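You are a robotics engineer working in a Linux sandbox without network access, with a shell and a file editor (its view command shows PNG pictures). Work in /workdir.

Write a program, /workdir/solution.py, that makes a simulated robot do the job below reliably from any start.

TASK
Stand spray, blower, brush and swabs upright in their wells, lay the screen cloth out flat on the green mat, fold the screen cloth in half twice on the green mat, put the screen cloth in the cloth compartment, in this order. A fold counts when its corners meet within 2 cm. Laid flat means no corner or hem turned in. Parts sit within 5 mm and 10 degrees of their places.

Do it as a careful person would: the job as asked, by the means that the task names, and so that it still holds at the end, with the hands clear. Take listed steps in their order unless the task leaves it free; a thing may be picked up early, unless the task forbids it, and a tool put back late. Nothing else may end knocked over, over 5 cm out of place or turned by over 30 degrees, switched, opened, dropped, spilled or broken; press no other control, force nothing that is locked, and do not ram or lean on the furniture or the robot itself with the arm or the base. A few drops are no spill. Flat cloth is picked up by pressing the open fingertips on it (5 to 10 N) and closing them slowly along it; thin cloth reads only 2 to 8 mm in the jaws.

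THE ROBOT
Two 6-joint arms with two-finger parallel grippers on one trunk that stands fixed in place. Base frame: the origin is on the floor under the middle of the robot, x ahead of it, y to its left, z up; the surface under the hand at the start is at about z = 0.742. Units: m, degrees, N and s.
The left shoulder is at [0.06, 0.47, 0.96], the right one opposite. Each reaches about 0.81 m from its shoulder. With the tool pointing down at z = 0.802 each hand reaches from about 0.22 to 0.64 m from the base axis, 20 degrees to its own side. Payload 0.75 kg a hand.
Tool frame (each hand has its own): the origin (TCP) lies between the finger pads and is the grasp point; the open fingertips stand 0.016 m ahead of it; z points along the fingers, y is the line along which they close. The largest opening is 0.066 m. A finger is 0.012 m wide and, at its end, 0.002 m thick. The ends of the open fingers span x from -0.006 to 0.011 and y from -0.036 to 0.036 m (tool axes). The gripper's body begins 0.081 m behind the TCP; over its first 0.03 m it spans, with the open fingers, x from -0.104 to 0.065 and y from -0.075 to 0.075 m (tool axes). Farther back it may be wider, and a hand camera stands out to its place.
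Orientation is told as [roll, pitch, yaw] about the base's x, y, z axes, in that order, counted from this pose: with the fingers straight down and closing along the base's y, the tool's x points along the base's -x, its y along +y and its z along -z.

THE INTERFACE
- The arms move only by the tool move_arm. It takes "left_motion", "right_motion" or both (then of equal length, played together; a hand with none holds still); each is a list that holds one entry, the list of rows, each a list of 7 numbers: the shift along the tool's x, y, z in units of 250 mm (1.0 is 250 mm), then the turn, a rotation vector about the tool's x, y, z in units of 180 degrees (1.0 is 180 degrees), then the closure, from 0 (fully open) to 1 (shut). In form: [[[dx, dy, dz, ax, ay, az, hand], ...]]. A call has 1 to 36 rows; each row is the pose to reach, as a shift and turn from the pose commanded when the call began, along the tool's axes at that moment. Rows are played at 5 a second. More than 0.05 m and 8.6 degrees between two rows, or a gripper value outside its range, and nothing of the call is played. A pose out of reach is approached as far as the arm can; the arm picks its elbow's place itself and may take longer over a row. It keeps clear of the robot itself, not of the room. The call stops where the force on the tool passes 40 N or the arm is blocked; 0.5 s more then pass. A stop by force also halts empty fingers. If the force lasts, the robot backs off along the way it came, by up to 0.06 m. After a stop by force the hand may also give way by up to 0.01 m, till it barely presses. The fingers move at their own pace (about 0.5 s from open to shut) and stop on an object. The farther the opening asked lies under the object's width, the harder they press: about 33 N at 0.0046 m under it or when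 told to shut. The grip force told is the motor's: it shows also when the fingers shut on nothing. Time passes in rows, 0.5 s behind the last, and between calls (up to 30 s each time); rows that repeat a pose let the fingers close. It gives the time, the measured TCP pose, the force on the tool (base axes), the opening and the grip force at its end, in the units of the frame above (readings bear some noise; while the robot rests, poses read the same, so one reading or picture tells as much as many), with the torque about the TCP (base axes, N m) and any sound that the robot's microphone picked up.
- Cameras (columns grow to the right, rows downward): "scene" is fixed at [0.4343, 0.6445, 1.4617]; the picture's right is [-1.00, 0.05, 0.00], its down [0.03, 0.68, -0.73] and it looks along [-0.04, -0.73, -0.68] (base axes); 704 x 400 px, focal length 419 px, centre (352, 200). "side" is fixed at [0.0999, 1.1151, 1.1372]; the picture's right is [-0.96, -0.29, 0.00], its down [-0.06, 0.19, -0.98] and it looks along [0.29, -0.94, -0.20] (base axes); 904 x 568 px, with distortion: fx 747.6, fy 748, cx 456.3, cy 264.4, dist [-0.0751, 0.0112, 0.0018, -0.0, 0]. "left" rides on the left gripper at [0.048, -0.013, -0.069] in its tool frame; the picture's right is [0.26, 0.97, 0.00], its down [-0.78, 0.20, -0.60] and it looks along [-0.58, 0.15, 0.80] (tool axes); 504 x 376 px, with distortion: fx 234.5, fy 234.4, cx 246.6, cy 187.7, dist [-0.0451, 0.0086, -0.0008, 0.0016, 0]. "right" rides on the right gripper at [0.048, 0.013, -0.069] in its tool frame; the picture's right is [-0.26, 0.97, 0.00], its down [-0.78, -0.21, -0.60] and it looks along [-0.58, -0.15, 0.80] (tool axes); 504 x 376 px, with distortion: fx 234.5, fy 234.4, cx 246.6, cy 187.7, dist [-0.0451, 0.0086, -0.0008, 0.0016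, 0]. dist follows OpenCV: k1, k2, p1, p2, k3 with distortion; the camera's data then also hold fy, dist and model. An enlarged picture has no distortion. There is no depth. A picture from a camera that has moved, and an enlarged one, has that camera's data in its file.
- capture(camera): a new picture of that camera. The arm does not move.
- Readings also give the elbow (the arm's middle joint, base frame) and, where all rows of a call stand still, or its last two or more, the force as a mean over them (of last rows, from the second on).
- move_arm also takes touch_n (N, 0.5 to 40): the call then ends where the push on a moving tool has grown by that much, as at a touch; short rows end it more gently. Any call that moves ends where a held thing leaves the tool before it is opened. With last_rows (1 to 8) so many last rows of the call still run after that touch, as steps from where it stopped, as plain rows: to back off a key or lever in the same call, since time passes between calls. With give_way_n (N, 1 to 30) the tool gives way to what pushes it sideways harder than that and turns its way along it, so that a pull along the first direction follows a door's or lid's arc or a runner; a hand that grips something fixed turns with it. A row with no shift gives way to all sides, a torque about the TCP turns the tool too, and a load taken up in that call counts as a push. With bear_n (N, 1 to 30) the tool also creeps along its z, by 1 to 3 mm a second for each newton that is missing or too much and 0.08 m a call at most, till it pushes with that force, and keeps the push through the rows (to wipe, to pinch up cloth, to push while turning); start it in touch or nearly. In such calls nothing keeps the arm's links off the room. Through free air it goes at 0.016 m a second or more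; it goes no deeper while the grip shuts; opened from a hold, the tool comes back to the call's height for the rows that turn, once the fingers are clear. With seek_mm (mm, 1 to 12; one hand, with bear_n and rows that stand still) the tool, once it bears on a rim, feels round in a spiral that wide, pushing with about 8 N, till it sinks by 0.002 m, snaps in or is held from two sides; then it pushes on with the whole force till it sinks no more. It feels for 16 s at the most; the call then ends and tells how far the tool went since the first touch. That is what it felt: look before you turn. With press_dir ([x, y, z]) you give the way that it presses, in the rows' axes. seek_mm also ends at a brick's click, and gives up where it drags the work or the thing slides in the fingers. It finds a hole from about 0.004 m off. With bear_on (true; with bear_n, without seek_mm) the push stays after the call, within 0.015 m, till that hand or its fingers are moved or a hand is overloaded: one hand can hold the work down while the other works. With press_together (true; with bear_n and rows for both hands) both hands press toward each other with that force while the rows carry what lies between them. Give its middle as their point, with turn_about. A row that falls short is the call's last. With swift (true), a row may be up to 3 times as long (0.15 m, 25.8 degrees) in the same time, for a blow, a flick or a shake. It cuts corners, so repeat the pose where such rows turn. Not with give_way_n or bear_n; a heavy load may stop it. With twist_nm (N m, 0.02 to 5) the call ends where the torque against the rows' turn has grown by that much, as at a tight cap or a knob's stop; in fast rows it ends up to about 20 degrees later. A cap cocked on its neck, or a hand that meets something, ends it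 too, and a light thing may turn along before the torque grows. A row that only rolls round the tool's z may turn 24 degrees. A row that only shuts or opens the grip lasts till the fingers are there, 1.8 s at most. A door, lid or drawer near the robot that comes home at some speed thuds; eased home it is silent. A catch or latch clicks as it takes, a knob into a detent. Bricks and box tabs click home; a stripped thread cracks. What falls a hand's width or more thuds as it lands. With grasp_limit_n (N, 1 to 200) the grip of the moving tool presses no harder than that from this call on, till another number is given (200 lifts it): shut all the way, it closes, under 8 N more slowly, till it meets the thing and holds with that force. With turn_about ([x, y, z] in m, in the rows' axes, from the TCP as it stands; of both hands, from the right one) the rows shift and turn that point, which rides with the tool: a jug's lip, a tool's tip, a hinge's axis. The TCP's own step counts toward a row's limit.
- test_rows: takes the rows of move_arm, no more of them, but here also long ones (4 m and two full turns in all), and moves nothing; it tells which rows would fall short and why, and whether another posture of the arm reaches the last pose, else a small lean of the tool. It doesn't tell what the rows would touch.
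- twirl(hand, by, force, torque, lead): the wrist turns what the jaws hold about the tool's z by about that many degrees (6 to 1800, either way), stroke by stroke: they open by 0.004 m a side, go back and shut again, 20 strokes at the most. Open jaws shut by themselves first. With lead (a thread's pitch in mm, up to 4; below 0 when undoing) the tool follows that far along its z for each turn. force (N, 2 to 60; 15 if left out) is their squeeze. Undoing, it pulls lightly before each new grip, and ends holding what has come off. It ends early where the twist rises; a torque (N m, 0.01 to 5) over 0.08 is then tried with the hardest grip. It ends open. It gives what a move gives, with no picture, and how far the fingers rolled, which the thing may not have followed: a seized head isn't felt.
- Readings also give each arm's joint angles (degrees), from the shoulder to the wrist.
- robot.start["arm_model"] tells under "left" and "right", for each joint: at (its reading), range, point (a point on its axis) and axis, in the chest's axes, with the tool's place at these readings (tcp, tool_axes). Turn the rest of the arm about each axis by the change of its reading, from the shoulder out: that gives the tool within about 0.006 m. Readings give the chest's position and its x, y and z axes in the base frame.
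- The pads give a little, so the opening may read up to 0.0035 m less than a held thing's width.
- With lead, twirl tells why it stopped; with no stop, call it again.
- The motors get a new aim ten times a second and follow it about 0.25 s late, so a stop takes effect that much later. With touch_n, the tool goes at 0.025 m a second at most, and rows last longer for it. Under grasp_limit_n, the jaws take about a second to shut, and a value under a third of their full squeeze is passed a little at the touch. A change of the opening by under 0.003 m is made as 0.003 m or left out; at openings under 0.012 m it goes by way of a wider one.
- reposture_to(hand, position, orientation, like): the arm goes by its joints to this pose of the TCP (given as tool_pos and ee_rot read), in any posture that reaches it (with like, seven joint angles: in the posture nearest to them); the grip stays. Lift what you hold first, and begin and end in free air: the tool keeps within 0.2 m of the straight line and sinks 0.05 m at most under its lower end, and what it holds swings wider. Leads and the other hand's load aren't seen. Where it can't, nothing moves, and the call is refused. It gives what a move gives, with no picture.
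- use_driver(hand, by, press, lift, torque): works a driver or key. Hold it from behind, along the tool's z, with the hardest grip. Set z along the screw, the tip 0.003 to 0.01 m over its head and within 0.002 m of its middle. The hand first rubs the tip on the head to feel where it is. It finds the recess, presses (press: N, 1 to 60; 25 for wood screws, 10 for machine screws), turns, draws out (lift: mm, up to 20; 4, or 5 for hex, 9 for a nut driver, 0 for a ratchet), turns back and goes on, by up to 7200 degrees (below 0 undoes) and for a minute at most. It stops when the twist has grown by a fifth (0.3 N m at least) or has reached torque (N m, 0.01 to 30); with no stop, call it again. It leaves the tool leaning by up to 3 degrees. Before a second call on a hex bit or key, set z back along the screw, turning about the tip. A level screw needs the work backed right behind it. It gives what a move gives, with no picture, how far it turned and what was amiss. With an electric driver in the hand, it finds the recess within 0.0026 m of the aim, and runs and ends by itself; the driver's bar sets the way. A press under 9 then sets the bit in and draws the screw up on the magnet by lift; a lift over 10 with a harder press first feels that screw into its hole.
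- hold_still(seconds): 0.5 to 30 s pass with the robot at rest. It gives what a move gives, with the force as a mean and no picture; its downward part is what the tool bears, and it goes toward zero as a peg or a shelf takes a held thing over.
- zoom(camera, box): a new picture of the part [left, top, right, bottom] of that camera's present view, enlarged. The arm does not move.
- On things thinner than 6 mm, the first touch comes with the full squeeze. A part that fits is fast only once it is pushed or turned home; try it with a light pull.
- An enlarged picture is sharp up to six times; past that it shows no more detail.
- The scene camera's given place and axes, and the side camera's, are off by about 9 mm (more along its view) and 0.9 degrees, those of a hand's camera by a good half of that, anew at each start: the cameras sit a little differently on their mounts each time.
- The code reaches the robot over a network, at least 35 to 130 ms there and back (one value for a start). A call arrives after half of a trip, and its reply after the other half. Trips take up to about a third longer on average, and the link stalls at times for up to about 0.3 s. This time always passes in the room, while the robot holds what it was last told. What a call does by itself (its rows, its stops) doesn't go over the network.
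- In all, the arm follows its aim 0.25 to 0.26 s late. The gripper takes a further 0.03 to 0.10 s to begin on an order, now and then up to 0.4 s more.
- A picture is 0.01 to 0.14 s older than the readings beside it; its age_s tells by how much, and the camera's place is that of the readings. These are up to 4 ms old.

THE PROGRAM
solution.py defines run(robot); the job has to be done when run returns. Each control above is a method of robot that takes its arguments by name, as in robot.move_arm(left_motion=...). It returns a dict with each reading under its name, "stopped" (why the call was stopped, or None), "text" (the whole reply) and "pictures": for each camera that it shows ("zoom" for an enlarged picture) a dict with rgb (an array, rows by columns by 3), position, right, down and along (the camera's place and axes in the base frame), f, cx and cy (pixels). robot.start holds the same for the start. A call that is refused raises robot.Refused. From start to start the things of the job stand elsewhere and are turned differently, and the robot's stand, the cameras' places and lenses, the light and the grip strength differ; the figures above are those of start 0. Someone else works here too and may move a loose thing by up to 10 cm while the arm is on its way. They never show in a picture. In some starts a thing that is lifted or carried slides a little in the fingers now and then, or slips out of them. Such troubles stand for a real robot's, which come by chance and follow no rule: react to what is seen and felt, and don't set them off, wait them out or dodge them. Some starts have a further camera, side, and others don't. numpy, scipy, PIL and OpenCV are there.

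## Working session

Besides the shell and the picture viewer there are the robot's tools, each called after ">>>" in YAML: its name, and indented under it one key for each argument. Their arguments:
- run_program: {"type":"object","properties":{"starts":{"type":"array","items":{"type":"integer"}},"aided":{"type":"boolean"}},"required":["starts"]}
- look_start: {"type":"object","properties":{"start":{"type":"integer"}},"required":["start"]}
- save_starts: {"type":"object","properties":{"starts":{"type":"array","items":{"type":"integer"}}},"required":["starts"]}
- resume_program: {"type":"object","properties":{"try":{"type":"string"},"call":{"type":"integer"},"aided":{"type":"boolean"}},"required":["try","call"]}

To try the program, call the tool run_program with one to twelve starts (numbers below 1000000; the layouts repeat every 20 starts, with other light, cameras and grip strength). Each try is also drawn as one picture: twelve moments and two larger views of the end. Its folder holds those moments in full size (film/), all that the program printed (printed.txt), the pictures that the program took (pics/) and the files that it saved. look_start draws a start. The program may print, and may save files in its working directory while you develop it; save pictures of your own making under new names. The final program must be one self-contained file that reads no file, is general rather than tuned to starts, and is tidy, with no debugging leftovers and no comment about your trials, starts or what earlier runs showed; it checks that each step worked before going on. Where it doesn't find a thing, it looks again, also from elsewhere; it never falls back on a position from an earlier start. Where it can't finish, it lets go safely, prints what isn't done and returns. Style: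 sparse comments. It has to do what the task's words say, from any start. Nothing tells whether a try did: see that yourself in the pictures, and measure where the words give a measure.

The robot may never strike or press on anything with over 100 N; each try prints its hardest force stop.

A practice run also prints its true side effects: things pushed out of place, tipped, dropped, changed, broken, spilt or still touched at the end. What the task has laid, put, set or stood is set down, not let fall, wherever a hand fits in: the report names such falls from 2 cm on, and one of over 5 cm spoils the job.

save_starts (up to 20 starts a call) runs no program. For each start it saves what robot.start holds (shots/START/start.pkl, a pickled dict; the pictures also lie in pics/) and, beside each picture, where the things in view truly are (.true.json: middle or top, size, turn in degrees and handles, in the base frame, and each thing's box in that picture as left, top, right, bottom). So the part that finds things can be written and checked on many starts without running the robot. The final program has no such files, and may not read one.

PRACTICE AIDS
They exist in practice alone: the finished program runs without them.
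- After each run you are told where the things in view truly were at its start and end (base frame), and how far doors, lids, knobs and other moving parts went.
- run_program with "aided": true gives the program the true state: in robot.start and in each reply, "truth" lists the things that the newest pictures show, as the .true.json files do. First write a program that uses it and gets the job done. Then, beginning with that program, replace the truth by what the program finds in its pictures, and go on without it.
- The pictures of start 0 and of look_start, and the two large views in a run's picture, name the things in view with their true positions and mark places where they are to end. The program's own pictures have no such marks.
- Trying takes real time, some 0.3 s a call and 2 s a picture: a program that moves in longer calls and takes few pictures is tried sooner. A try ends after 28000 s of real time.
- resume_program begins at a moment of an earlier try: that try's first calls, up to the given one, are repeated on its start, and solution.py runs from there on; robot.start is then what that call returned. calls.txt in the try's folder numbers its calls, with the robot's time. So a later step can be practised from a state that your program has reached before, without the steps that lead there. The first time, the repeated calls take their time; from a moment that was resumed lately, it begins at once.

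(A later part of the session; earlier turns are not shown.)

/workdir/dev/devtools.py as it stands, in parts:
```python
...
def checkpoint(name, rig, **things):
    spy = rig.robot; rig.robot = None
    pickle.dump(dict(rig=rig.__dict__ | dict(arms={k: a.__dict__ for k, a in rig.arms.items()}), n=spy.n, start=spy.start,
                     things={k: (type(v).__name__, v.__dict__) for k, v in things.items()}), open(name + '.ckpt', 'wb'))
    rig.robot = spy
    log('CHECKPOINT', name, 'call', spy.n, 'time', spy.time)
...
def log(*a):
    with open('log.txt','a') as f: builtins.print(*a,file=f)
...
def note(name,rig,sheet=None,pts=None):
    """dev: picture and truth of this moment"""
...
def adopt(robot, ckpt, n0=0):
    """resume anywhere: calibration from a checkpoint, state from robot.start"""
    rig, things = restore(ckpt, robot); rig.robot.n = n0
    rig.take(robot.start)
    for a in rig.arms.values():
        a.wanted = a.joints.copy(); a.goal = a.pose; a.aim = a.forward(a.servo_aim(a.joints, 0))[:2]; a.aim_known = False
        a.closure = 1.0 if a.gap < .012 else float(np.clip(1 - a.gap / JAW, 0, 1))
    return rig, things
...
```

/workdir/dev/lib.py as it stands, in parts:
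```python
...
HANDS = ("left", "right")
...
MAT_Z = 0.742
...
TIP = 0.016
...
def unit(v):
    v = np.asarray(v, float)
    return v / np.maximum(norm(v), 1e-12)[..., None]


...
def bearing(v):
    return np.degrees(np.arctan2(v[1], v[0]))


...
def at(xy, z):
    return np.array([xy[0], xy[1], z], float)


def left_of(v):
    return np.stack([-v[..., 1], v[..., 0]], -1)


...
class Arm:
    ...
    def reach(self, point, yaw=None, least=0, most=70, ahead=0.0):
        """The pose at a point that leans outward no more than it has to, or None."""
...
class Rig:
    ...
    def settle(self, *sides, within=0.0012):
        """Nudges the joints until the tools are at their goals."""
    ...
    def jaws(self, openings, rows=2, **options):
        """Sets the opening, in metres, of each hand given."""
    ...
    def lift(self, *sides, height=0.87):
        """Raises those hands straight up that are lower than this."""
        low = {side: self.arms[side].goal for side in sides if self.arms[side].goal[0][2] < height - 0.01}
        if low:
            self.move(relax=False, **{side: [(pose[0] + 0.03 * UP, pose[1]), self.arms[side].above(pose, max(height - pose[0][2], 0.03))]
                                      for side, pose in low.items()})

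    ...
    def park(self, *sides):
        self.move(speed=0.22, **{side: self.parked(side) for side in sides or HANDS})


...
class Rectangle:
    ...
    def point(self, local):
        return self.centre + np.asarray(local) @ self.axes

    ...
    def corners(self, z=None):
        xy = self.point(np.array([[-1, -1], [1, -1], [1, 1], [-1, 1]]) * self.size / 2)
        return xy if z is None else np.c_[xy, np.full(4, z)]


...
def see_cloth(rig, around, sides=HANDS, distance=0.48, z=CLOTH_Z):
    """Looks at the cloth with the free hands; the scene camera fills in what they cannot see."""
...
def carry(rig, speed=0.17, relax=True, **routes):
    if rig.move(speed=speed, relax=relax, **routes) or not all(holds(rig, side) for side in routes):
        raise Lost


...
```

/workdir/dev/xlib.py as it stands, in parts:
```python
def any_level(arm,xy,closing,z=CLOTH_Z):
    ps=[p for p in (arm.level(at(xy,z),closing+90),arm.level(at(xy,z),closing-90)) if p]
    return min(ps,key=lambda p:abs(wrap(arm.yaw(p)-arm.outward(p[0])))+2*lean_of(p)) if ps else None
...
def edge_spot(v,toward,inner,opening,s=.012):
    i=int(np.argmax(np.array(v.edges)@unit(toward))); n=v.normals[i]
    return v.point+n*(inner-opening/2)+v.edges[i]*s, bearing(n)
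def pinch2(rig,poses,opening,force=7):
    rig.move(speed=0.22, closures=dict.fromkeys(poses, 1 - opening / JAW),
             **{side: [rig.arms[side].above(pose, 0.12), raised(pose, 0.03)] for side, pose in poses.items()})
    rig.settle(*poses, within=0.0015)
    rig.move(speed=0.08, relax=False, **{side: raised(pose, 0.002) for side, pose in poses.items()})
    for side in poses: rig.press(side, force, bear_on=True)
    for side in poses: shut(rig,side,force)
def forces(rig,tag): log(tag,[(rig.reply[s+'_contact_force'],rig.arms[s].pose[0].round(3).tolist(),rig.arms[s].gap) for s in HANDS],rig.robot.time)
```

```bash
cd /workdir; cat src/e_sheet.py src/f_flatten.py
```

```text
# ---------------------------------------------------------------- seeing the cloth

CLOTH = 0.29
CLOTH_Z = MAT_Z + 0.001
PINCH = 0.04


def yellowness(view):
    """Above 0.5 on the cloth."""
    _, red, blue = view.colours(0.6)
    return np.where((red > -0.05) & (red < 0.8), np.clip((red - blue) / 1.7, 0, 1), 0)


class Vertex:
    """A convex bend of the cloth's outline, with the two edges that leave it."""

    def __init__(self, outline, index):
        self.tip = outline[index]
        self.edges, anchors, runs = [], [], []
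        for way in (-1, 1):
            points = outline[(index + way * np.arange(4, len(outline) // 2)) % len(outline)]
            middle = points[:16].mean(0)
            along = np.linalg.svd(points[:16] - middle)[2][0]
            along *= np.sign(along @ (middle - self.tip))
            reach = (points - self.tip) @ along
            astray = abs((points - middle) @ left_of(along)) > 0.004 + 0.1 * reach
            self.edges.append(along)
            anchors.append(middle)
            runs.append(reach[np.argmax(np.r_[astray[1:], True])])
        self.run = min(runs)
        self.inward = unit(sum(self.edges))
        self.angle = np.degrees(np.arccos(np.clip(self.edges[0] @ self.edges[1], -1, 1)))
        normals = left_of(np.array(self.edges))
        self.normals = normals * np.sign(normals @ self.inward)[:, None]
        self.point = self.tip
        if 50 < self.angle < 130:
            self.point = np.linalg.solve(self.normals, (self.normals * anchors).sum(1))
        self.blunt = norm(self.point - self.tip)
        self.flaw = abs(self.angle - 90) / 25 + self.blunt / 0.025 + max(0.0, 1 - self.run / 0.09)

    def spot(self, closing, opening=PINCH, margin=0.007):
        """Where to pinch so that both fingertips land on the cloth."""
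        way = towards(closing)
        insets = margin + abs(self.normals @ way) * opening / 2 + abs(self.normals @ left_of(way)) * 0.006
        step = np.linalg.lstsq(self.normals, insets, rcond=0.15)[0]
        return self.point + unit(step) * min(norm(step), 0.05)


class Sheet:
    """The cloth's outline on the table."""

    def __init__(self, grid, mask):
        cells = max(cv2.findContours(mask.astype(np.uint8), cv2.RETR_EXTERNAL, cv2.CHAIN_APPROX_NONE)[0], key=len)
        rough = gaussian_filter(grid.points(cells[:, 0]), (1.2, 0), mode="wrap")
        rough = np.vstack([rough, rough[:1]])
        length = np.r_[0, np.cumsum(norm(np.diff(rough, axis=0)))]
        outline = np.stack([np.interp(np.arange(0, length[-1], 0.002), length, c) for c in rough.T], -1)
        area = (left_of(outline) * np.roll(outline, -1, 0)).sum() / 2
        self.grid, self.mask = grid, mask
        self.outline, self.area = outline[::1 if area > 0 else -1], abs(area)
        self.centre = grid.xy[mask].mean(0)
        self.box = Rectangle.around(self.outline)
        before = self.outline - np.roll(self.outline, 10, 0)
        after = np.roll(before, -10, 0)
        bend = np.degrees(np.arctan2((left_of(before) * after).sum(1), (before * after).sum(1)))
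        peaks = (bend > 28) & (bend == np.max([np.roll(bend, k) for k in range(-10, 11)], 0))
        self.vertices = [Vertex(self.outline, k) for k in np.flatnonzero(peaks)]

    def nearest(self, point):
        return min(self.vertices, key=lambda v: norm(v.point - point))

    def gap_to(self, points):
        return norm(np.asarray(points)[..., None, :] - self.outline).min(-1)

    def fills(self, size, within):
        """Whether the outline is a full rectangle of this size."""
        corners = self.box.corners()
        rim = np.concatenate([np.linspace(a, b, 20) for a, b in zip(corners, np.roll(corners, 1, 0))])
        return abs(np.sort(self.box.size) - np.sort(size)).max() < within and self.gap_to(rim).max() < within


def see_cloth(rig, around, sides=HANDS, distance=0.48, z=CLOTH_Z):
    """Looks at the cloth with the free hands; the scene camera fills in what they cannot see."""
    grid = Raster((0.12, -0.65), (0.85, 0.55), 0.0015)
    points = np.dstack([grid.xy, np.full(grid.shape, z)])[::3, ::3]
    for _ in range(3):
        rig.lift(*sides)
        rig.move(speed=0.22, closures=dict.fromkeys(sides, 0.0),
                 **{side: rig.vantage(side, at(around, z), distance) for side in sides})
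        region = at(around, z) + 0.25 * np.array(list(itertools.product((-1, 1), (-1, 1), (0,))))
        views = [rig.look(side) for side in sides] + [rig.look_at("scene", region, 1.0)]
        yellow = [grid.warp(view, yellowness(view), z) for view in views]
        fused = np.max(yellow, 0)
        for view, seen in sorted(zip(views[:-1], yellow), key=lambda pair: -norm(pair[0].position[:2] - around)):
            shown = cv2.resize(view.shows(points).astype(np.uint8), grid.shape[::-1]) > 0
            fused = np.where(shown | (seen > 0.5), seen, fused)
        parts = blobs(morph(fused > 0.5, cv2.MORPH_CLOSE, 5), 1000)
        if not parts:
            parts = blobs(grid.warp(*(lambda view: (view, yellowness(view)))(rig.look("scene")), z) > 0.5, 600)
            around = grid.xy[parts[0]].mean(0) if parts else np.array([0.42, 0.0])
            continue
        sheet = Sheet(grid, parts[0])
        sheet.views = views
        if norm(sheet.centre - around) < 0.12:
            return sheet
        around = sheet.centre
    raise GiveUp("the cloth was not found")
# ---------------------------------------------------------------- handling the cloth

class Lost(Exception):
    """What a hand should hold is not in it."""


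def holds(rig, side):
    return rig.arms[side].gap > 0.0006


def carry(rig, speed=0.17, relax=True, **routes):
    if rig.move(speed=speed, relax=relax, **routes) or not all(holds(rig, side) for side in routes):
        raise Lost


def raised(pose, height):
    return pose[0] + height * UP, pose[1]


def tip_of(pose):
    return pose[0] + TIP * pose[1][:, 2]


def pinch(rig, poses, opening=PINCH, force=7):
    """Presses the open fingertips on the cloth at these poses and closes them along it."""
    rig.move(speed=0.22, closures=dict.fromkeys(poses, 1 - opening / JAW),
             **{side: [rig.arms[side].above(pose, 0.12), raised(pose, 0.04)] for side, pose in poses.items()})
    rig.settle(*poses, within=0.002)
    rig.move(speed=0.08, relax=False, **{side: raised(pose, 0.002) for side, pose in poses.items()})
    for side in poses:
        rig.press(side, force)
        rig.press(side, force, 0.0, rows=6)
    if not all(holds(rig, side) for side in poses):
        raise Lost


def let_go(rig, opening=PINCH):
    """Lowers whatever the hands hold, opens them and lifts them off."""
    sides = [side for side, arm in rig.arms.items() if arm.closure > 0.9]
    for side in sides:
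        arm = rig.arms[side]
        if holds(rig, side) and tip_of(arm.goal)[2] > MAT_Z + 0.05:
            rig.move(**{side: arm.reach(at(arm.goal[0], MAT_Z + 0.04), arm.yaw(arm.goal), ahead=TIP) or arm.goal})
    if sides:
        rig.jaws(dict.fromkeys(sides, opening), rows=4)
        rig.lift(*sides)


def best_route(arm, spot, closing, keys):
    """Poses for a pinch and for key points (point, turn) after it, with the least lean; or None."""
    routes = []
    for yaw in (closing - 90, closing + 90):
        route = [arm.level(at(spot, CLOTH_Z), yaw)] + [arm.reach(p, yaw + turn, ahead=TIP) for p, turn in keys]
        if all(route):
            rolls = np.array([wrap(arm.yaw(pose) - arm.outward(pose[0])) for pose in route])
            if abs(np.diff(rolls)).max(initial=0) < 150:
                routes.append((abs(rolls).max() + 2 * lean_of(route[0]), route))
    return min(routes, key=lambda r: r[0])[1] if routes else None


def draw_out(rig, mat, vertex, side):
    """Lifts the cloth by one point and drags it out on the mat, so that its farthest corner trails."""
    arm, sign = rig.arms[side], 1 if side == "left" else -1
    end = np.array([mat.centre[0] - 0.06, 0.24 if side == "left" else -0.275])
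    start = end - [0.03, 0.36 * sign]
    for swing in (0, 20, -20, 45, -45, 70, -70, 90):
        closing = bearing(vertex.inward) + 90 + swing
        spot = vertex.spot(closing)
        for turn in (wrap(-90 * sign - bearing(vertex.inward)), 0):
            route = best_route(arm, spot, closing, [(at(spot, 0.9), 0), (at((spot + start) / 2, 1.1), turn / 2),
                                                    (at(start, 1.14), turn), (at(end + [0, -0.03 * sign], 0.775), turn),
                                                    (at(end, 0.755), turn)])
            if route:
                other = HANDS[side == "left"]
                rig.park(other)
                pinch(rig, {side: route[0]})
                carry(rig, speed=0.2, **{side: route[1:]})
                return end
    return None


def pair_plan(rig, mat, spots, closings, body, held=None):
    """Routes that take the cloth at two spots, hang it up and lay it down across the mat."""
    line = spots["left"] - spots["right"]
    turn = wrap(mat.yaw + 90 - bearing(line))
    way = 1 if (body - spots["right"]) @ left_of(line) > 0 else -1
    fingers = {side: spots[side] + np.outer((-1, 1), towards(closings[side])) * PINCH / 2 for side in HANDS}
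    half = norm(fingers["left"][:, None] - fingers["right"]).min() / 2 + SLACK
    near, left = -mat.size[0] / 2 + 0.025, mat.size[1] / 2 - 0.025
    last = near + CLOTH - 0.025 if way > 0 else near + 0.025
    first = near - 0.045 if way > 0 else near + CLOTH + 0.02
    routes = {}
    for side, sign in zip(HANDS, (1, -1)):
        y = left - CLOTH / 2 + sign * half
        start = mat.point([first, y])
        drawn = (spots["left"] + spots["right"]) / 2 + sign * half * unit(line)
        keys = [(at(drawn, 0.84), 0), (at((drawn + start) / 2, 1.0), turn / 2), (at(start, MAT_Z + CLOTH + 0.01), turn),
                (at(mat.point([last - way * 0.04, y]), MAT_Z + 0.03), turn), (at(mat.point([last, y]), MAT_Z + 0.008), turn)]
        arm = rig.arms[side]
        if side == held:
            routes[side] = [arm.goal] + [arm.reach(p, arm.yaw(arm.goal) + t, ahead=TIP) for p, t in keys]
        else:
            routes[side] = best_route(arm, spots[side], closings[side], keys)
        if not routes[side] or not all(routes[side]):
            return None
    return routes


def lay(rig, routes, held=None):
    pinch(rig, {side: route[0] for side, route in routes.items() if side != held})
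    carry(rig, **{side: route[1:3] + route[3:4] for side, route in routes.items()})
    note("hung", rig)
    carry(rig, speed=0.14, **{side: route[4:] for side, route in routes.items()})
    note("laid", rig)
    let_go(rig)


def widen(rig, mat, side, anchor):
    """With one corner held and the cloth drawn out, takes the end of a trailing edge and spreads the cloth."""
    other, arm = HANDS[side == "left"], rig.arms[side]
    sheet = see_cloth(rig, anchor + [0, -0.2 if side == "left" else 0.2], [other], 0.44)
    note("kite", rig, sheet)
    tip = max(sheet.vertices, key=lambda v: norm(v.point - anchor))
    if norm(tip.point - anchor) < 0.335:
        return tip.point
    axis = unit(tip.point - anchor)
    later = sheet.outline[(sheet.outline - anchor) @ axis > 0.2]
    wide = (later - anchor) @ left_of(axis)
    shoulders = [np.flatnonzero(norm(sheet.outline - later[k]) == 0)[0] for k in (wide.argmin(), wide.argmax())]
    for index in sorted(shoulders, key=lambda k: -norm(sheet.outline[k] - tip.point)):
        vertex = Vertex(sheet.outline, index)
        for swing in (0, 25, -25, 50, -50, 90):
            closing = bearing(vertex.inward) + swing
            spots = {side: anchor, other: vertex.spot(closing)}
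            routes = pair_plan(rig, mat, spots, {side: arm.yaw(arm.goal) + 90, other: closing}, tip.point, side)
            if routes:
                lay(rig, routes, side)
                return None
    return tip.point


def corner_pairs(sheet):
    """Pairs of vertices that look like the two ends of one edge, the likeliest first."""
    pairs = []
    for a, b in itertools.permutations(sheet.vertices, 2):
        line = a.point - b.point
        if line[1] > -0.05 and CLOTH - 0.06 < norm(line) < CLOTH + 0.015:
            bent = sum(np.degrees(np.arccos(max(min(e @ unit(way), 1) for e in v.edges))) for v, way in ((a, -line), (b, line)))
            flaw = a.flaw + b.flaw + bent / 30 + abs(norm(line) - CLOTH) / 0.04
            if flaw < 4:
                pairs.append((flaw + 0.5 * (1 - unit(line)[1]), a, b))
    return [pair[1:] for pair in sorted(pairs, key=lambda pair: pair[0])]


def lay_by_corners(rig, mat, sheet):
    for pair in corner_pairs(sheet):
        line = bearing(pair[0].point - pair[1].point)
        for swings in itertools.product(*CLOSINGS):
            closings = {side: line + swing for side, swing in zip(HANDS, swings)}
            if VARIANT == 0:
                closings = {side: bearing(v.inward) + 90 + swing for side, v, swing in zip(HANDS, pair, swings)}
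            spots = {side: v.spot(closings[side]) for side, v in zip(HANDS, pair)}
            routes = pair_plan(rig, mat, spots, closings, sheet.centre)
            if routes:
                print("corners", [v.point for v in pair], [round(v.flaw, 2) for v in pair], swings)
                lay(rig, routes)
                return True
    return False


def flatten(rig, mat):
    around, trailing = mat.point([-0.06, 0.2]), None
    for _ in range(ROUNDS):
        sheet = see_cloth(rig, around)
        note("look", rig, sheet)
        if sheet.fills((CLOTH, CLOTH), 0.012):
            return sheet
        around = mat.point([-0.02, 0.04])
        try:
            if lay_by_corners(rig, mat, sheet):
                continue
            def doubt(choice):
                vertex, side = choice
                known = trailing is not None and norm(vertex.point - trailing) < 0.04
                return vertex.flaw - 8 * norm(vertex.point - sheet.centre) - 3 * known + DEV_LEFT * (side == "left")
            for vertex, side in sorted(itertools.product(sheet.vertices, HANDS), key=doubt):
                anchor = draw_out(rig, mat, vertex, side)
                if anchor is not None:
                    print("drawn", side, vertex.point, round(vertex.flaw, 2))
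                    trailing = widen(rig, mat, side, anchor)
                    break
        except Lost:
            print("lost")
        let_go(rig)
    raise GiveUp("the cloth could not be laid flat")
```

```bash
cd /workdir; cat dev/devtools.py dev/xlib.py dev/x9.py dev/build.py dev/t4.py dev/t2.py dev/sheet.py; ls runs | tail -30; cat shots/0/pics/*scene.true.json | head -150
```

```text
import pickle, time, os, traceback
np.set_printoptions(linewidth=200, suppress=True, precision=3)
class Spy:
    """dev wrapper: counts calls, keeps truth"""
    def __init__(s, robot, n0=0):
        s._r = robot; s.start = robot.start; s.Refused = robot.Refused; s.n = n0; s.truth = {}; s.time = 0
        s._note(robot.start)
    def _note(s, r):
        for t in r.get('truth') or []: s.truth[t['name']] = t
        s.time = r.get('time_s', s.time)
    def __getattr__(s, name):
        if name.startswith('_'): raise AttributeError(name)
        f = getattr(s._r, name)
        def g(**k):
            s.n += 1
            r = f(**k); s._note(r)
            if r.get('stopped'): log('   [%d] %s stopped: %s' % (s.n, name, r['stopped']))
            odd = [l for l in r['text'].split('\n') if not l.startswith(('left_', 'right_', 'left joints', 'right joints', 'chest', 'time', 'taken', 'stopped')) and 'times;' not in l and 'so far' not in l and 'truth' not in l]
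            if odd and name != 'test_rows': log('   [%d] %s note: %s' % (s.n, name, ' | '.join(odd)[:300]))
            return r
        return g
def checkpoint(name, rig, **things):
    spy = rig.robot; rig.robot = None
    pickle.dump(dict(rig=rig.__dict__ | dict(arms={k: a.__dict__ for k, a in rig.arms.items()}), n=spy.n, start=spy.start,
                     things={k: (type(v).__name__, v.__dict__) for k, v in things.items()}), open(name + '.ckpt', 'wb'))
    rig.robot = spy
    log('CHECKPOINT', name, 'call', spy.n, 'time', spy.time)
def restore(path, robot):
    D = pickle.load(open(path, 'rb'))
    def make(cls, d):
        o = object.__new__(cls); o.__dict__.update(d); return o
    rig = make(Rig, D['rig']); rig.arms = {k: make(Arm, a) for k, a in rig.arms.items()}
    rig.robot = Spy(robot, D['n']); rig.robot.start = D['start']
    return rig, {k: make(globals()[c], d) for k, (c, d) in D['things'].items()}
def save(name, rgb): cv2.imwrite(name, np.ascontiguousarray(rgb[..., ::-1]))

import builtins
T0=time.time()
def log(*a):
    with open('log.txt','a') as f: builtins.print(*a,file=f)
print=log
NOTE=[0]
def note(name,rig,sheet=None,pts=None):
    """dev: picture and truth of this moment"""
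    NOTE[0]+=1; tag='n%02d_%s'%(NOTE[0],name)
    if sheet is None:
        if pts is None: pts=np.array([[x,y,z] for x in (.25,.62) for y in (-.3,.12) for z in (.74,1.05 if name=='hung' else .8)])
        save(tag+'.png',rig.look_at('scene',pts,1.0).rgb)
    t=rig.robot.truth.get('screen cloth',{})
    if sheet is not None:
        g=Raster((.2,-.57),(.7,.35),.001); c=sheet.centre
        g=Raster(c-[.22,.26],c+[.22,.26],.001)
        pts=np.dstack([g.xy,np.full(g.shape,CLOTH_Z)])
        im=g.warp(sheet.views[-1],sheet.views[-1].rgb,CLOTH_Z)*.6
        for v in sheet.views[-2::-1]:
            m=v.shows(pts[::4,::4]); m=cv2.resize(m.astype(np.uint8),g.shape[::-1])>0; im[m]=g.warp(v,v.rgb,CLOTH_Z)[m]
        im=np.ascontiguousarray(im.clip(0,255).astype(np.uint8)); P=lambda p:tuple(int(round(a)) for a in g.cells(p))
        cv2.polylines(im,[g.cells(sheet.outline).round().astype(np.int32)],True,(255,255,255),1)
        for v in sheet.vertices:
            cv2.circle(im,P(v.point),4,(0,255,255),1); cv2.putText(im,'%.1f'%v.flaw,P(v.point+v.inward*.03),0,.5,(0,0,255),2)
        for k,q in enumerate(t.get('own_corners',[])): cv2.circle(im,P(q),3,(255,0,0),-1)
        cv2.putText(im,tag,(3,15),0,.5,(255,255,255),1)
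        save(tag+'.png',im); pickle.dump(([v.__dict__ for v in sheet.views],t),open(tag+'.pkl','wb'))
    log(tag,'c',rig.robot.n,'t',rig.robot.time,'w',round(time.time()-T0),t.get('own_corners'),t.get('lies_open'),[a.gap for a in rig.arms.values()],
        '' if sheet is None else ('area %.3f'%(sheet.area/CLOTH**2),sheet.box.size.round(3).tolist()))
def which_start():
    return int(os.getcwd().split('start')[-1].split('_')[0])
def adopt(robot, ckpt, n0=0):
    """resume anywhere: calibration from a checkpoint, state from robot.start"""
    rig, things = restore(ckpt, robot); rig.robot.n = n0
    rig.take(robot.start)
    for a in rig.arms.values():
        a.wanted = a.joints.copy(); a.goal = a.pose; a.aim = a.forward(a.servo_aim(a.joints, 0))[:2]; a.aim_known = False
        a.closure = 1.0 if a.gap < .012 else float(np.clip(1 - a.gap / JAW, 0, 1))
    return rig, things
def closeup(rig, name, p, side, dist=.17, r=.05):
    rig.lift(side); rig.move(speed=.22, closures={side: 0.0}, **{side: rig.vantage(side, np.array(p, float), dist)})
    save(name + '.png', rig.look_at(side, np.array(p) + r * np.array(list(itertools.product((-1, 1), (-1, 1), (0,)))), 1.0).rgb)
def true_corners(rig): return np.array(rig.robot.truth['screen cloth']['own_corners'])
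def any_level(arm,xy,closing,z=CLOTH_Z):
    ps=[p for p in (arm.level(at(xy,z),closing+90),arm.level(at(xy,z),closing-90)) if p]
    return min(ps,key=lambda p:abs(wrap(arm.yaw(p)-arm.outward(p[0])))+2*lean_of(p)) if ps else None
def touch(rig,side,pose,opening,force):
    rig.lift(side)
    rig.move(speed=.22,closures={side:1-opening/JAW},**{side:[rig.arms[side].above(pose,.1),raised(pose,.03)]}); rig.settle(side,within=.002)
    rig.move(speed=.08,relax=False,**{side:raised(pose,.002)})
    if force: rig.press(side,force)
def slide(rig,side,shift,force,speed=.05):
    a=rig.arms[side]; n=int(np.ceil(norm(shift)/speed*5)); g=a.goal; R=a.aim[1]
    r=rig.follow({side:[(g[0]+at(shift,0)*k/n,g[1]) for k in range(1,n+1)]},relax=False,**(dict(bear_n=force,press_dir=(-R[2]).tolist()) if force else {}))
    a.aim=(at(a.aim[0],a.forward(a.joints)[0][2]),a.aim[1]) if force else a.aim; a.aim_known=False
    log('slide',r,a.pose[0],a.goal[0],rig.reply[side+'_contact_force'])
def peek(rig,name,cam,p,r=.05):
    save(name+'.png',rig.look_at(cam,np.array(p)+r*np.array(list(itertools.product((-1,1),(-1,1),(0,.6)))),1.0).rgb); log(name,true_corners(rig).tolist(),[a.gap for a in rig.arms.values()],rig.robot.time)
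def shut(rig,side,force=7,rows=6):
    for k in range(3):
        if not rig.press(side,force,0.0,rows=rows if k==0 else 2): break
    log('shut',side,rig.arms[side].gap)
def shake(rig,bases,vec,n=3):
    rig.follow({s:[(b[0]+np.array(vec)*k,b[1]) for k in (1,-1)*n+(0,0)] for s,b in bases.items()},swift=True)
def edge_spot(v,toward,inner,opening,s=.012):
    i=int(np.argmax(np.array(v.edges)@unit(toward))); n=v.normals[i]
    return v.point+n*(inner-opening/2)+v.edges[i]*s, bearing(n)
def pinch2(rig,poses,opening,force=7):
    rig.move(speed=0.22, closures=dict.fromkeys(poses, 1 - opening / JAW),
             **{side: [rig.arms[side].above(pose, 0.12), raised(pose, 0.03)] for side, pose in poses.items()})
    rig.settle(*poses, within=0.0015)
    rig.move(speed=0.08, relax=False, **{side: raised(pose, 0.002) for side, pose in poses.items()})
    for side in poses: rig.press(side, force, bear_on=True)
    for side in poses: shut(rig,side,force)
def forces(rig,tag): log(tag,[(rig.reply[s+'_contact_force'],rig.arms[s].pose[0].round(3).tolist(),rig.arms[s].gap) for s in HANDS],rig.robot.time)
def run(robot):
  try:
    rig,th=adopt(robot,'/workdir/runs/011_start17/cal.ckpt',125); mat=th['mat']; L,R=rig.arms['left'],rig.arms['right']
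    let_go(rig)
    for k,(inner,zrel,fwd) in enumerate([(.025,.006,0),(.025,.025,0),(.025,.006,.03)]):
        sheet=see_cloth(rig,mat.point([-.02,.04])); note('look',rig,sheet)
        pair=[min(sheet.vertices,key=lambda v:v.point@[1,-sg]+.03*v.flaw) for sg in (1,-1)]
        sp={s:edge_spot(v,w.point-v.point,inner,.05) for s,v,w in zip(HANDS,pair,pair[::-1])}
        poses={s:any_level(rig.arms[s],*sp[s]) for s in HANDS}
        yaw={s:rig.arms[s].yaw(poses[s]) for s in HANDS}; yaw={s:90*np.sign(y) for s,y in yaw.items()}
        pinch2(rig,poses,.05); forces(rig,'pinched')
        half=min(.125,norm(sp['left'][0]-sp['right'][0])/2); yc=-.1; ys={'left':yc+half,'right':yc-half}
        key=lambda x,z:{s:a.reach(np.array([x,ys[s],z]),yaw[s],ahead=TIP) for s,a in rig.arms.items()}
        carry(rig,**{s:[raised(poses[s],.06),key(.36,1.05)[s]] for s in HANDS})
        box=np.array([[x,y,z] for x in (.32,.4) for y in (-.28,.08) for z in (.74,1.08)])
        forces(rig,'up'); rig.press('right',2,rows=15,way=np.array([0,-1.,0])); forces(rig,'stretch'); note('taut',rig,pts=box)
        half=(tip_of(L.pose)[1]-tip_of(R.pose)[1])/2-.001; ys={'left':yc+half,'right':yc-half}
        carry(rig,**key(.235,1.035))
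        carry(rig,speed=.14,**{s:[key(.30,1.005)[s],key(.54,.79)[s],key(.575,MAT_Z+zrel)[s]] for s in HANDS}); forces(rig,'laid'); note('laid',rig)
        rig.jaws(dict.fromkeys(HANDS,.03),3)
        if fwd: rig.move(speed=.08,**key(.575+fwd,MAT_Z+.004))
        rig.lift(*HANDS)
    note('end',rig,see_cloth(rig,mat.point([-.02,.04]))); checkpoint('end',rig,mat=mat)
  except Exception: log(traceback.format_exc())
import sys,glob
parts=sorted(glob.glob('/workdir/src/[a-y]_*.py'))
main=sys.argv[1] if len(sys.argv)>1 else '/workdir/src/z_run.py'
lib='\n\n'.join(open(p).read() for p in parts)
open('/workdir/dev/lib.py','w').write(lib)
if main!='lib':
    pre='' if main.endswith('z_run.py') else open('/workdir/dev/devtools.py').read()+'\n\n'+open('/workdir/dev/xlib.py').read()+'\n\n'
    open('/workdir/solution.py','w').write(lib+'\n\n'+pre+open(main).read())
import sys,pickle; sys.path.insert(0,'/workdir/dev')
from lib import *
class Fake: pass
def fake(n):
    r=Fake(); r.start=pickle.load(open(f'/workdir/shots/{n}/start.pkl','rb')); return Rig(r)
if __name__=='__main__':
    rig=fake(0); out=[]
    for side in HANDS:
        v=View(rig.robot.start['pictures'][side]); a=rig.arms[side]
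        v.tool=a.forward(a.joints)[:2]; v.gap=a.gap; v.balls=[]
        px=np.moveaxis(np.indices(v.rgb.shape[:2]),0,-1)[...,::-1]
        f=v.shows(v.position+v.rays(px)*.4); im=v.rgb.copy(); im[~f]=im[~f]//2+np.array([0,0,110],np.uint8); out.append(im)
    v=View(rig.robot.start['pictures']['scene']); v.tool=None; v.balls=[b for a in rig.arms.values() for b in a.bulk()]
    px=np.moveaxis(np.indices(v.rgb.shape[:2]),0,-1)[...,::-1]
    f=v.shows(v.position+v.rays(px)*1); im=v.rgb.copy(); im[~f]=im[~f]//2+np.array([0,0,110],np.uint8); out.append(im[:376])
    cv2.imwrite('/workdir/tmp/m1.png',np.hstack(out)[...,::-1])
    for side,spots in SURVEY.items():
        a=rig.arms[side]
        for dx,dy,z,lean,spin in spots:
            p=at(np.array([.46,-.12])+[dx,dy],z); pose=a.reach(p,a.outward(p)+spin,least=lean,most=55)
            print(side,lean,pose and round(np.degrees(np.arccos(-pose[1][2,2]))),pose and np.degrees(a.joints_for(pose,a.zero)).round())
        pose=rig.vantage(side,np.array([.44,-.1,.742]),.48); print(pose[0],np.degrees(a.joints_for(pose,a.zero)).round())
import sys; sys.path.insert(0,'/workdir/dev')
from lib import *; import pickle,json,glob
def load(f):
    d=json.load(open(f[:-4]+'.json')); d['rgb']=cv2.imread(f)[...,::-1]; return View(d)
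if __name__=='__main__':
  for f in [f'shots/{i}/pics/000_scene.png' for i in range(20)]+['runs/004_start6/pics/006_scene.png']:
    m=rough_mat(load(f)); print(f[:12], m and (m.centre.round(3),round(m.yaw,1),m.size.round(3)))
import sys,glob,cv2,numpy as np
# sheet.py out cols height globs...
out,cols,h=sys.argv[1],int(sys.argv[2]),int(sys.argv[3]); ims=[]
for g in sys.argv[4:]:
    for f in sorted(glob.glob(g)):
        im=cv2.imread(f); w=int(h*1.2); k=h/im.shape[0]; im=cv2.resize(im,None,fx=k,fy=k,interpolation=cv2.INTER_AREA)[:h]
        if im.shape[1]>w: c=(im.shape[1]-w)//2; im=im[:,c:c+w]
        t=np.zeros((h,w,3),np.uint8); t[:im.shape[0],:im.shape[1]]=im
        p=f.split('/'); cv2.putText(t,p[-2].split('_')[-1][5:]+' '+p[-1][:-4],(3,h-5),0,.45,(255,255,255),1); ims.append(t)
while len(ims)%cols: ims.append(ims[0]*0)
cv2.imwrite(out,np.vstack([np.hstack(ims[i:i+cols]) for i in range(0,len(ims),cols)]))
005_start6
006_start1
006_start6
006_start9
007_start1
007_start6
008_start0
009_start0
010_start12
010_start17
010_start18
010_start3
010_start7
010_start9
011_start0
011_start1
011_start12
011_start13
011_start17
011_start2
011_start3
011_start7
011_start8
012_start1
013_start17
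014_start1
015_start1
016_start1
017_start1
018_start17
{"time_s": 0.0, "things": [{"name": "spray bottle", "centre": [0.667, 0.201, 0.799], "size": [0.034, 0.034, 0.118], "yaw": -78.0, "tilt": 0, "foot_top_z": [0.74, 0.858], "box": [213, 278, 241, 325]}, {"name": "air blower", "centre": [0.616, 0.315, 0.802], "size": [0.046, 0.046, 0.125], "yaw": 141.0, "tilt": 0, "foot_top_z": [0.74, 0.865], "box": [231, 337, 262, 385]}, {"name": "dust brush", "centre": [0.564, 0.133, 0.795], "size": [0.023, 0.023, 0.111], "yaw": -72.0, "tilt": 0, "foot_top_z": [0.74, 0.851], "box": [275, 248, 293, 290]}, {"name": "swab tube", "centre": [0.46, 0.172, 0.784], "size": [0.028, 0.028, 0.088], "yaw": -87.0, "tilt": 0, "foot_top_z": [0.74, 0.828], "box": [329, 267, 345, 304]}, {"name": "screen cloth", "centre": [0.347, 0.143, 0.762], "corners": [[0.318, 0.245, 0.741], [0.356, 0.049, 0.774], [0.434, 0.079, 0.757], [0.33, 0.258, 0.763]], "top_z": 0.809, "own_corners": [[0.318, 0.245, 0.741], [0.346, 0.139, 0.741], [0.427, 0.106, 0.752], [0.297, 0.167, 0.741]], "lies_open": 0.21, "box": [349, 234, 426, 331]}, {"name": "green mat", "top": [0.46, -0.12, 0.742], "size": [0.396, 0.376], "yaw": 90.0}, {"name": "cloth compartment", "top": [0.386, -0.455, 0.744], "size": [0.196, 0.194], "yaw": -90.0}, {"name": "network lead", "centre": [0.376, 0.45, 0.743], "corners": [[0.287, 0.477, 0.742], [0.286, 0.43, 0.742], [0.489, 0.421, 0.747], [0.489, 0.479, 0.747]], "top_z": 0.748}, {"name": "network plug", "centre": [0.512, 0.421, 0.747], "size": [0.016, 0.014, 0.051], "yaw": -90.0, "tilt": 90, "foot_top_z": [0.74, 0.754]}, {"name": "kit case", "centre": [0.42, -0.455, 0.754], "size": [0.204, 0.27, 0.028], "yaw": -90.0, "tilt": 0, "foot_top_z": [0.74, 0.768], "box": [301, 98, 379, 146]}, {"name": "network plug",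 "centre": [0.512, 0.479, 0.747], "size": [0.016, 0.014, 0.051], "yaw": -90.0, "tilt": 90, "foot_top_z": [0.74, 0.754]}, {"name": "sound plug", "centre": [0.513, 0.546, 0.745], "size": [0.011, 0.011, 0.052], "yaw": -90.0, "tilt": 90, "foot_top_z": [0.74, 0.751]}, {"name": "sound lead", "centre": [0.376, 0.575, 0.743], "corners": [[0.285, 0.597, 0.742], [0.282, 0.557, 0.742], [0.489, 0.546, 0.745], [0.489, 0.604, 0.745]], "top_z": 0.746}]}
```

View /workdir/start0/pics/000_scene.png

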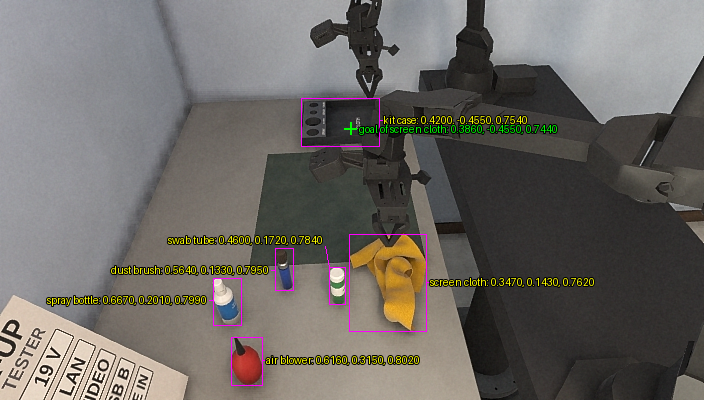

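```bash
cd /workdir; sed -n '170,180p' runs/018_start17/calls.txt | cut -c1-150; cat runs/018_start17/log.txt | cut -c1-260 | tail -32
cat > dev/x10.py <<'E'
def run(robot):
  try:
    rig,th=adopt(robot,'/workdir/runs/011_start17/cal.ckpt',176); mat=th['mat']; L,R=rig.arms['left'],rig.arms['right']
    sheet=see_cloth(rig,mat.point([-.02,.0])); note('look',rig,sheet)
    near=[min(sheet.vertices,key=lambda v:v.point@[1,-sg]+.03*v.flaw) for sg in (1,-1)]
    far=[min(sheet.vertices,key=lambda v:v.point@[-1,-sg]+.03*v.flaw) for sg in (1,-1)]
    log([v.point for v in near+far])
    sp={s:edge_spot(v,w.point-v.point,.022,.044) for s,v,w in zip(HANDS,near,near[::-1])}
    poses={s:any_level(rig.arms[s],*sp[s]) for s in HANDS}
    pinch2(rig,poses,.044); rig.jaws(dict.fromkeys(HANDS,0.0),2); forces(rig,'pinched')
    routes={}
    for s,a,b in zip(HANDS,near,far):
        arm=rig.arms[s]; yaw=arm.yaw(poses[s]); start=sp[s][0]; way=unit(b.point-a.point)
        side=(start-a.point)@left_of(way)*left_of(way)
        end=b.point+side-way*.02
        routes[s]=[arm.reach(at(start+(end-start)*k,MAT_Z+z),yaw,ahead=TIP) for k,z in ((.1,.04),(.42,.125),(.58,.125),(.93,.04),(1,.018))]
    carry(rig,speed=.1,**{s:r[:3] for s,r in routes.items()}); note('mid',rig)
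    carry(rig,speed=.1,**{s:r[3:] for s,r in routes.items()}); rig.settle(*HANDS); forces(rig,'over'); note('over',rig)
    rig.jaws(dict.fromkeys(HANDS,.03),3); rig.lift(*HANDS)
    sheet=see_cloth(rig,mat.point([.04,.0]),distance=.4); note('half',rig,sheet); checkpoint('half',rig,mat=mat)
    rig.park('left')
    c=sheet.box.corners(); a=(c[0]+c[1])/2; b=(c[2]+c[3])/2; way=unit(b-a); log(a,b)
    pose=any_level(R,a+way*.003,bearing(way))
    pinch2(rig,{'right':pose},.05); rig.jaws({'right':0.0},2); forces(rig,'pinched')
    yaw=R.yaw(pose); start=a+way*.003; end=b-way*.022
    r=[R.reach(at(start+(end-start)*k,MAT_Z+z),yaw,ahead=TIP) for k,z in ((.1,.04),(.42,.125),(.58,.125),(.93,.04),(1,.018))]
    box=np.array([[x,y,z] for x in (.42,.62) for y in (-.27,.06) for z in (.74,.88)])
    carry(rig,speed=.1,right=r[:3]); note('mid',rig,pts=box)
    carry(rig,speed=.1,right=r[3:4]); note('mid',rig,pts=box)
    carry(rig,speed=.1,right=r[4:]); rig.settle('right'); forces(rig,'over'); note('over',rig,pts=box)
    rig.jaws({'right':.03},3); rig.lift('right')
    sheet=see_cloth(rig,mat.point([.04,.07]),distance=.35); note('quarter',rig,sheet); checkpoint('quarter',rig,mat=mat)
  except Exception: log(traceback.format_exc())
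E
python3 dev/build.py dev/x10.py
```

```text
170 323.7 s zoom
171 324.9 s move_arm
172 326.3 s move_arm
173 329.2 s move_arm
174 329.2 s capture
175 329.3 s capture
176 329.4 s zoom
177 333.3 s move_arm
178 334.7 s move_arm
179 335.7 s move_arm
180 337.1 s move_arm
n01_look c 133 t 242.2 w 11 [[0.334, -0.233, 0.743], [0.572, -0.186, 0.743], [0.583, 0.016, 0.747], [0.33, 0.043, 0.749]] 0.71 [0.066, 0.066] ('area 0.691', [0.289, 0.272])
shut left 0.0079
shut right 0.0085
pinched [([-3.7, 7.8, 11.9], [0.33, 0.038, 0.758], 0.0079), ([-0.5, -0.9, 11.7], [0.333, -0.216, 0.758], 0.0085)] 263.2
up [([-11.5, 17.2, -12.1], [0.357, 0.029, 1.063], 0.0011), ([2.1, 0.6, -0.1], [0.361, -0.223, 1.065], 0.0019)] 266.7
stretch [([-7.2, 11.8, -7.7], [0.357, 0.029, 1.064], 0.0011), ([13.6, 12.5, 6.8], [0.362, -0.24, 1.061], 0.0019)] 270.3
n02_taut c 144 t 270.3 w 60 [[0.363, -0.261, 1.035], [0.338, -0.248, 0.771], [0.359, 0.029, 0.77], [0.356, 0.02, 1.056]] 0.1 [0.0011, 0.0019] 
laid [([-19.4, 16.4, 1.6], [0.57, 0.035, 0.765], 0.0009), ([-18.7, -9.1, 0.5], [0.576, -0.232, 0.768], 0.0018)] 278.7
n03_laid c 149 t 278.7 w 79 [[0.564, -0.249, 0.744], [0.305, -0.261, 0.743], [0.294, 0.033, 0.743], [0.572, 0.024, 0.759]] 0.93 [0.0009, 0.0018] 
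n04_look c 155 t 284.5 w 87 [[0.576, -0.25, 0.758], [0.304, -0.261, 0.743], [0.294, 0.033, 0.743], [0.584, 0.028, 0.753]] 0.95 [0.0658, 0.0655] ('area 0.970', [0.294, 0.295])
shut left 0.0083
shut right 0.0076
pinched [([-0.4, 1.8, 11.8], [0.298, 0.025, 0.758], 0.0083), ([0.9, -2.9, 11.5], [0.309, -0.244, 0.758], 0.0076)] 308.1
up [([-7.2, 11.9, -10.0], [0.359, 0.028, 1.061], 0.0009), ([1.2, 1.4, -0.3], [0.36, -0.225, 1.064], 0.0018)] 311.6
stretch [([-5.3, 8.1, -6.6], [0.359, 0.028, 1.062], 0.0009), ([11.7, 9.9, 3.9], [0.362, -0.24, 1.06], 0.0018)] 315.2
n05_taut c 165 t 315.2 w 140 [[0.381, -0.269, 0.786], [0.359, -0.246, 1.044], [0.357, 0.018, 1.06], [0.359, 0.016, 0.767]] 0.11 [0.0009, 0.0018] 
laid [([-16.1, 13.4, -1.3], [0.571, 0.037, 0.781], 0.0009), ([-6.9, -3.2, -0.6], [0.575, -0.233, 0.785], 0.0018)] 323.6
n06_laid c 170 t 323.6 w 158 [[0.307, -0.27, 0.743], [0.571, -0.239, 0.768], [0.572, 0.026, 0.777], [0.297, 0.023, 0.743]] 0.95 [0.0009, 0.0018] 
n07_look c 176 t 329.2 w 164 [[0.307, -0.27, 0.743], [0.589, -0.244, 0.751], [0.588, 0.035, 0.744], [0.297, 0.023, 0.743]] 0.98 [0.066, 0.0658] ('area 1.002', [0.297, 0.298])
shut left 0.007
shut right 0.0084
pinched [([-1.1, 6.3, 11.5], [0.305, 0.019, 0.758], 0.0067), ([-0.1, -1.1, 14.2], [0.31, -0.256, 0.759], 0.0084)] 351.7
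up [([-2.3, 3.6, -4.0], [0.358, 0.027, 1.062], 0.0018), ([0.8, -0.2, -1.0], [0.36, -0.227, 1.064], 0.0015)] 355.1
stretch [([-1.9, 4.3, -4.9], [0.358, 0.027, 1.063], 0.0018), ([13.5, 11.8, 7.8], [0.362, -0.242, 1.059], 0.0016)] 358.8
n08_taut c 186 t 358.8 w 215 [[0.36, -0.252, 1.044], [0.373, -0.212, 0.76], [0.351, 0.07, 0.782], [0.356, 0.017, 1.049]] 0.13 [0.0018, 0.0016] 
laid [([-16.7, 13.5, -0.1], [0.57, 0.036, 0.762], 0.0018), ([6.6, 2.6, 1.1], [0.576, -0.233, 0.769], 0.0016)] 367.2
n09_laid c 191 t 367.2 w 233 [[0.573, -0.243, 0.753], [0.289, -0.217, 0.743], [0.313, 0.073, 0.743], [0.573, 0.022, 0.752]] 0.95 [0.0018, 0.0016] 
n10_end c 198 t 375.1 w 245 [[0.574, -0.258, 0.749], [0.29, -0.203, 0.743], [0.339, 0.084, 0.744], [0.613, 0.019, 0.752]] 0.99 [0.0655, 0.066] ('area 1.004', [0.296, 0.296])
CHECKPOINT end call 198 time 375.1
```

>>> resume_program:
  try: "018_start17"
  call: 176
  aided: true

```text
start 17: the program ran to its end; ended at 413 s after 54 calls; force stops 0; side effects: none; picture: runs/019_start17/film.png
truly, at the start (base frame, m): spray bottle middle [0.646, 0.205, 0.799], turned -66.0 degrees; air blower middle [0.552, 0.247, 0.802], turned -117.0 degrees; dust brush middle [0.5, 0.131, 0.795], turned -88.0 degrees; swab tube middle [0.588, 0.377, 0.784], turned 38.0 degrees; screen cloth middle [0.372, 0.136, 0.764], its own corners [[0.331, 0.237, 0.741], [0.36, 0.126, 0.741], [0.465, 0.096, 0.748], [0.306, 0.131, 0.741]], 18% lying open; green mat top [0.46, -0.12, 0.742], turned 90.0 degrees; cloth compartment top [0.386, -0.455, 0.744], turned -90.0 degrees; sound lead middle [0.376, 0.575, 0.743]; video plug middle [0.51, 0.671, 0.746], turned -90.0 degrees; sound plug middle [0.513, 0.604, 0.745], turned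 -90.0 degrees; sound plug middle [0.513, 0.546, 0.745], turned -90.0 degrees; network lead middle [0.376, 0.45, 0.743]; network plug middle [0.512, 0.479, 0.747], turned -90.0 degrees; network plug middle [0.512, 0.421, 0.747], turned -90.0 degrees
truly, at the end (base frame, m): spray bottle middle [0.646, 0.205, 0.799], turned -66.0 degrees; air blower middle [0.552, 0.247, 0.802], turned -117.0 degrees; dust brush middle [0.5, 0.131, 0.795], turned -88.0 degrees; swab tube middle [0.588, 0.377, 0.784], turned 38.0 degrees; screen cloth middle [0.514, -0.059, 0.749], its own corners [[0.569, 0.046, 0.743], [0.556, -0.134, 0.744], [0.571, 0.024, 0.743], [0.575, 0.01, 0.746]], 30% lying open; green mat top [0.46, -0.12, 0.742], turned 90.0 degrees; cloth compartment top [0.386, -0.455, 0.744], turned -90.0 degrees; kit case middle [0.42, -0.455, 0.754], turned -90.0 degrees
```

```bash
cd /workdir; cut -c1-260 runs/019_start17/log.txt; python3 dev/sheet.py tmp/m1.png 4 300 'runs/019_start17/n*.png'
```

```text
n01_look c 182 t 332.4 w 116 [[0.307, -0.27, 0.743], [0.589, -0.244, 0.751], [0.588, 0.035, 0.744], [0.297, 0.023, 0.743]] 0.98 [0.066, 0.0658] ('area 0.998', [0.297, 0.296])
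[array([0.3  , 0.032]), array([ 0.31 , -0.266]), array([0.589, 0.038]), array([ 0.598, -0.248])]
   [188] move_arm stopped: stopped in row 5 (left hand): the held thing left the tool; the commanded pose is now the measured one
shut left 0.0016
shut right 0.0075
pinched [([-3.1, 5.1, 13.2], [0.306, 0.015, 0.758], 0.0016), ([-0.1, -1.4, 11.1], [0.31, -0.253, 0.758], 0.0075)] 353.3
n02_mid c 193 t 357.1 w 146 [[0.461, -0.26, 0.867], [0.573, -0.247, 0.75], [0.576, 0.037, 0.743], [0.457, 0.019, 0.873]] 0.56 [0.0013, 0.0016] 
over [([18.5, -16.1, -2.7], [0.564, 0.03, 0.774], 0.0013), ([9.2, 3.4, -0.2], [0.577, -0.238, 0.775], 0.0016)] 366.3
n03_over c 200 t 366.3 w 162 [[0.574, -0.254, 0.761], [0.574, -0.246, 0.75], [0.579, 0.037, 0.743], [0.566, 0.023, 0.767]] 0.49 [0.0013, 0.0016] 
n04_half c 206 t 372.8 w 169 [[0.58, -0.253, 0.759], [0.573, -0.246, 0.75], [0.579, 0.037, 0.743], [0.581, 0.028, 0.751]] 0.51 [0.066, 0.066] ('area 0.502', [0.152, 0.296])
CHECKPOINT half call 206 time 372.8
[ 0.517 -0.254] [0.507 0.042]
shut right 0.0025
pinched [([2.2, 1.0, -0.3], [0.326, 0.526, 1.03], 0.066), ([1.9, 1.2, 10.3], [0.52, -0.25, 0.76], 0.0025)] 387.0
n05_mid c 215 t 390.9 w 193 [[0.573, -0.104, 0.872], [0.578, -0.161, 0.745], [0.571, 0.024, 0.743], [0.574, 0.009, 0.75]] 0.33 [0.066, 0.0025] 
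n06_mid c 218 t 394.3 w 201 [[0.564, 0.009, 0.791], [0.569, -0.143, 0.745], [0.571, 0.024, 0.743], [0.574, 0.01, 0.749]] 0.29 [0.066, 0.0025] 
over [([1.3, 0.8, 0.8], [0.326, 0.526, 1.03], 0.066), ([-4.3, -4.3, -1.0], [0.505, 0.016, 0.776], 0.0025)] 401.7
n07_over c 224 t 401.7 w 216 [[0.566, 0.035, 0.777], [0.556, -0.134, 0.744], [0.571, 0.024, 0.743], [0.575, 0.01, 0.746]] 0.27 [0.066, 0.0025] 
n08_quarter c 230 t 412.8 w 232 [[0.569, 0.046, 0.743], [0.556, -0.134, 0.744], [0.571, 0.024, 0.743], [0.575, 0.01, 0.746]] 0.3 [0.066, 0.066] ('area 0.282', [0.152, 0.209])
CHECKPOINT quarter call 230 time 412.8
```

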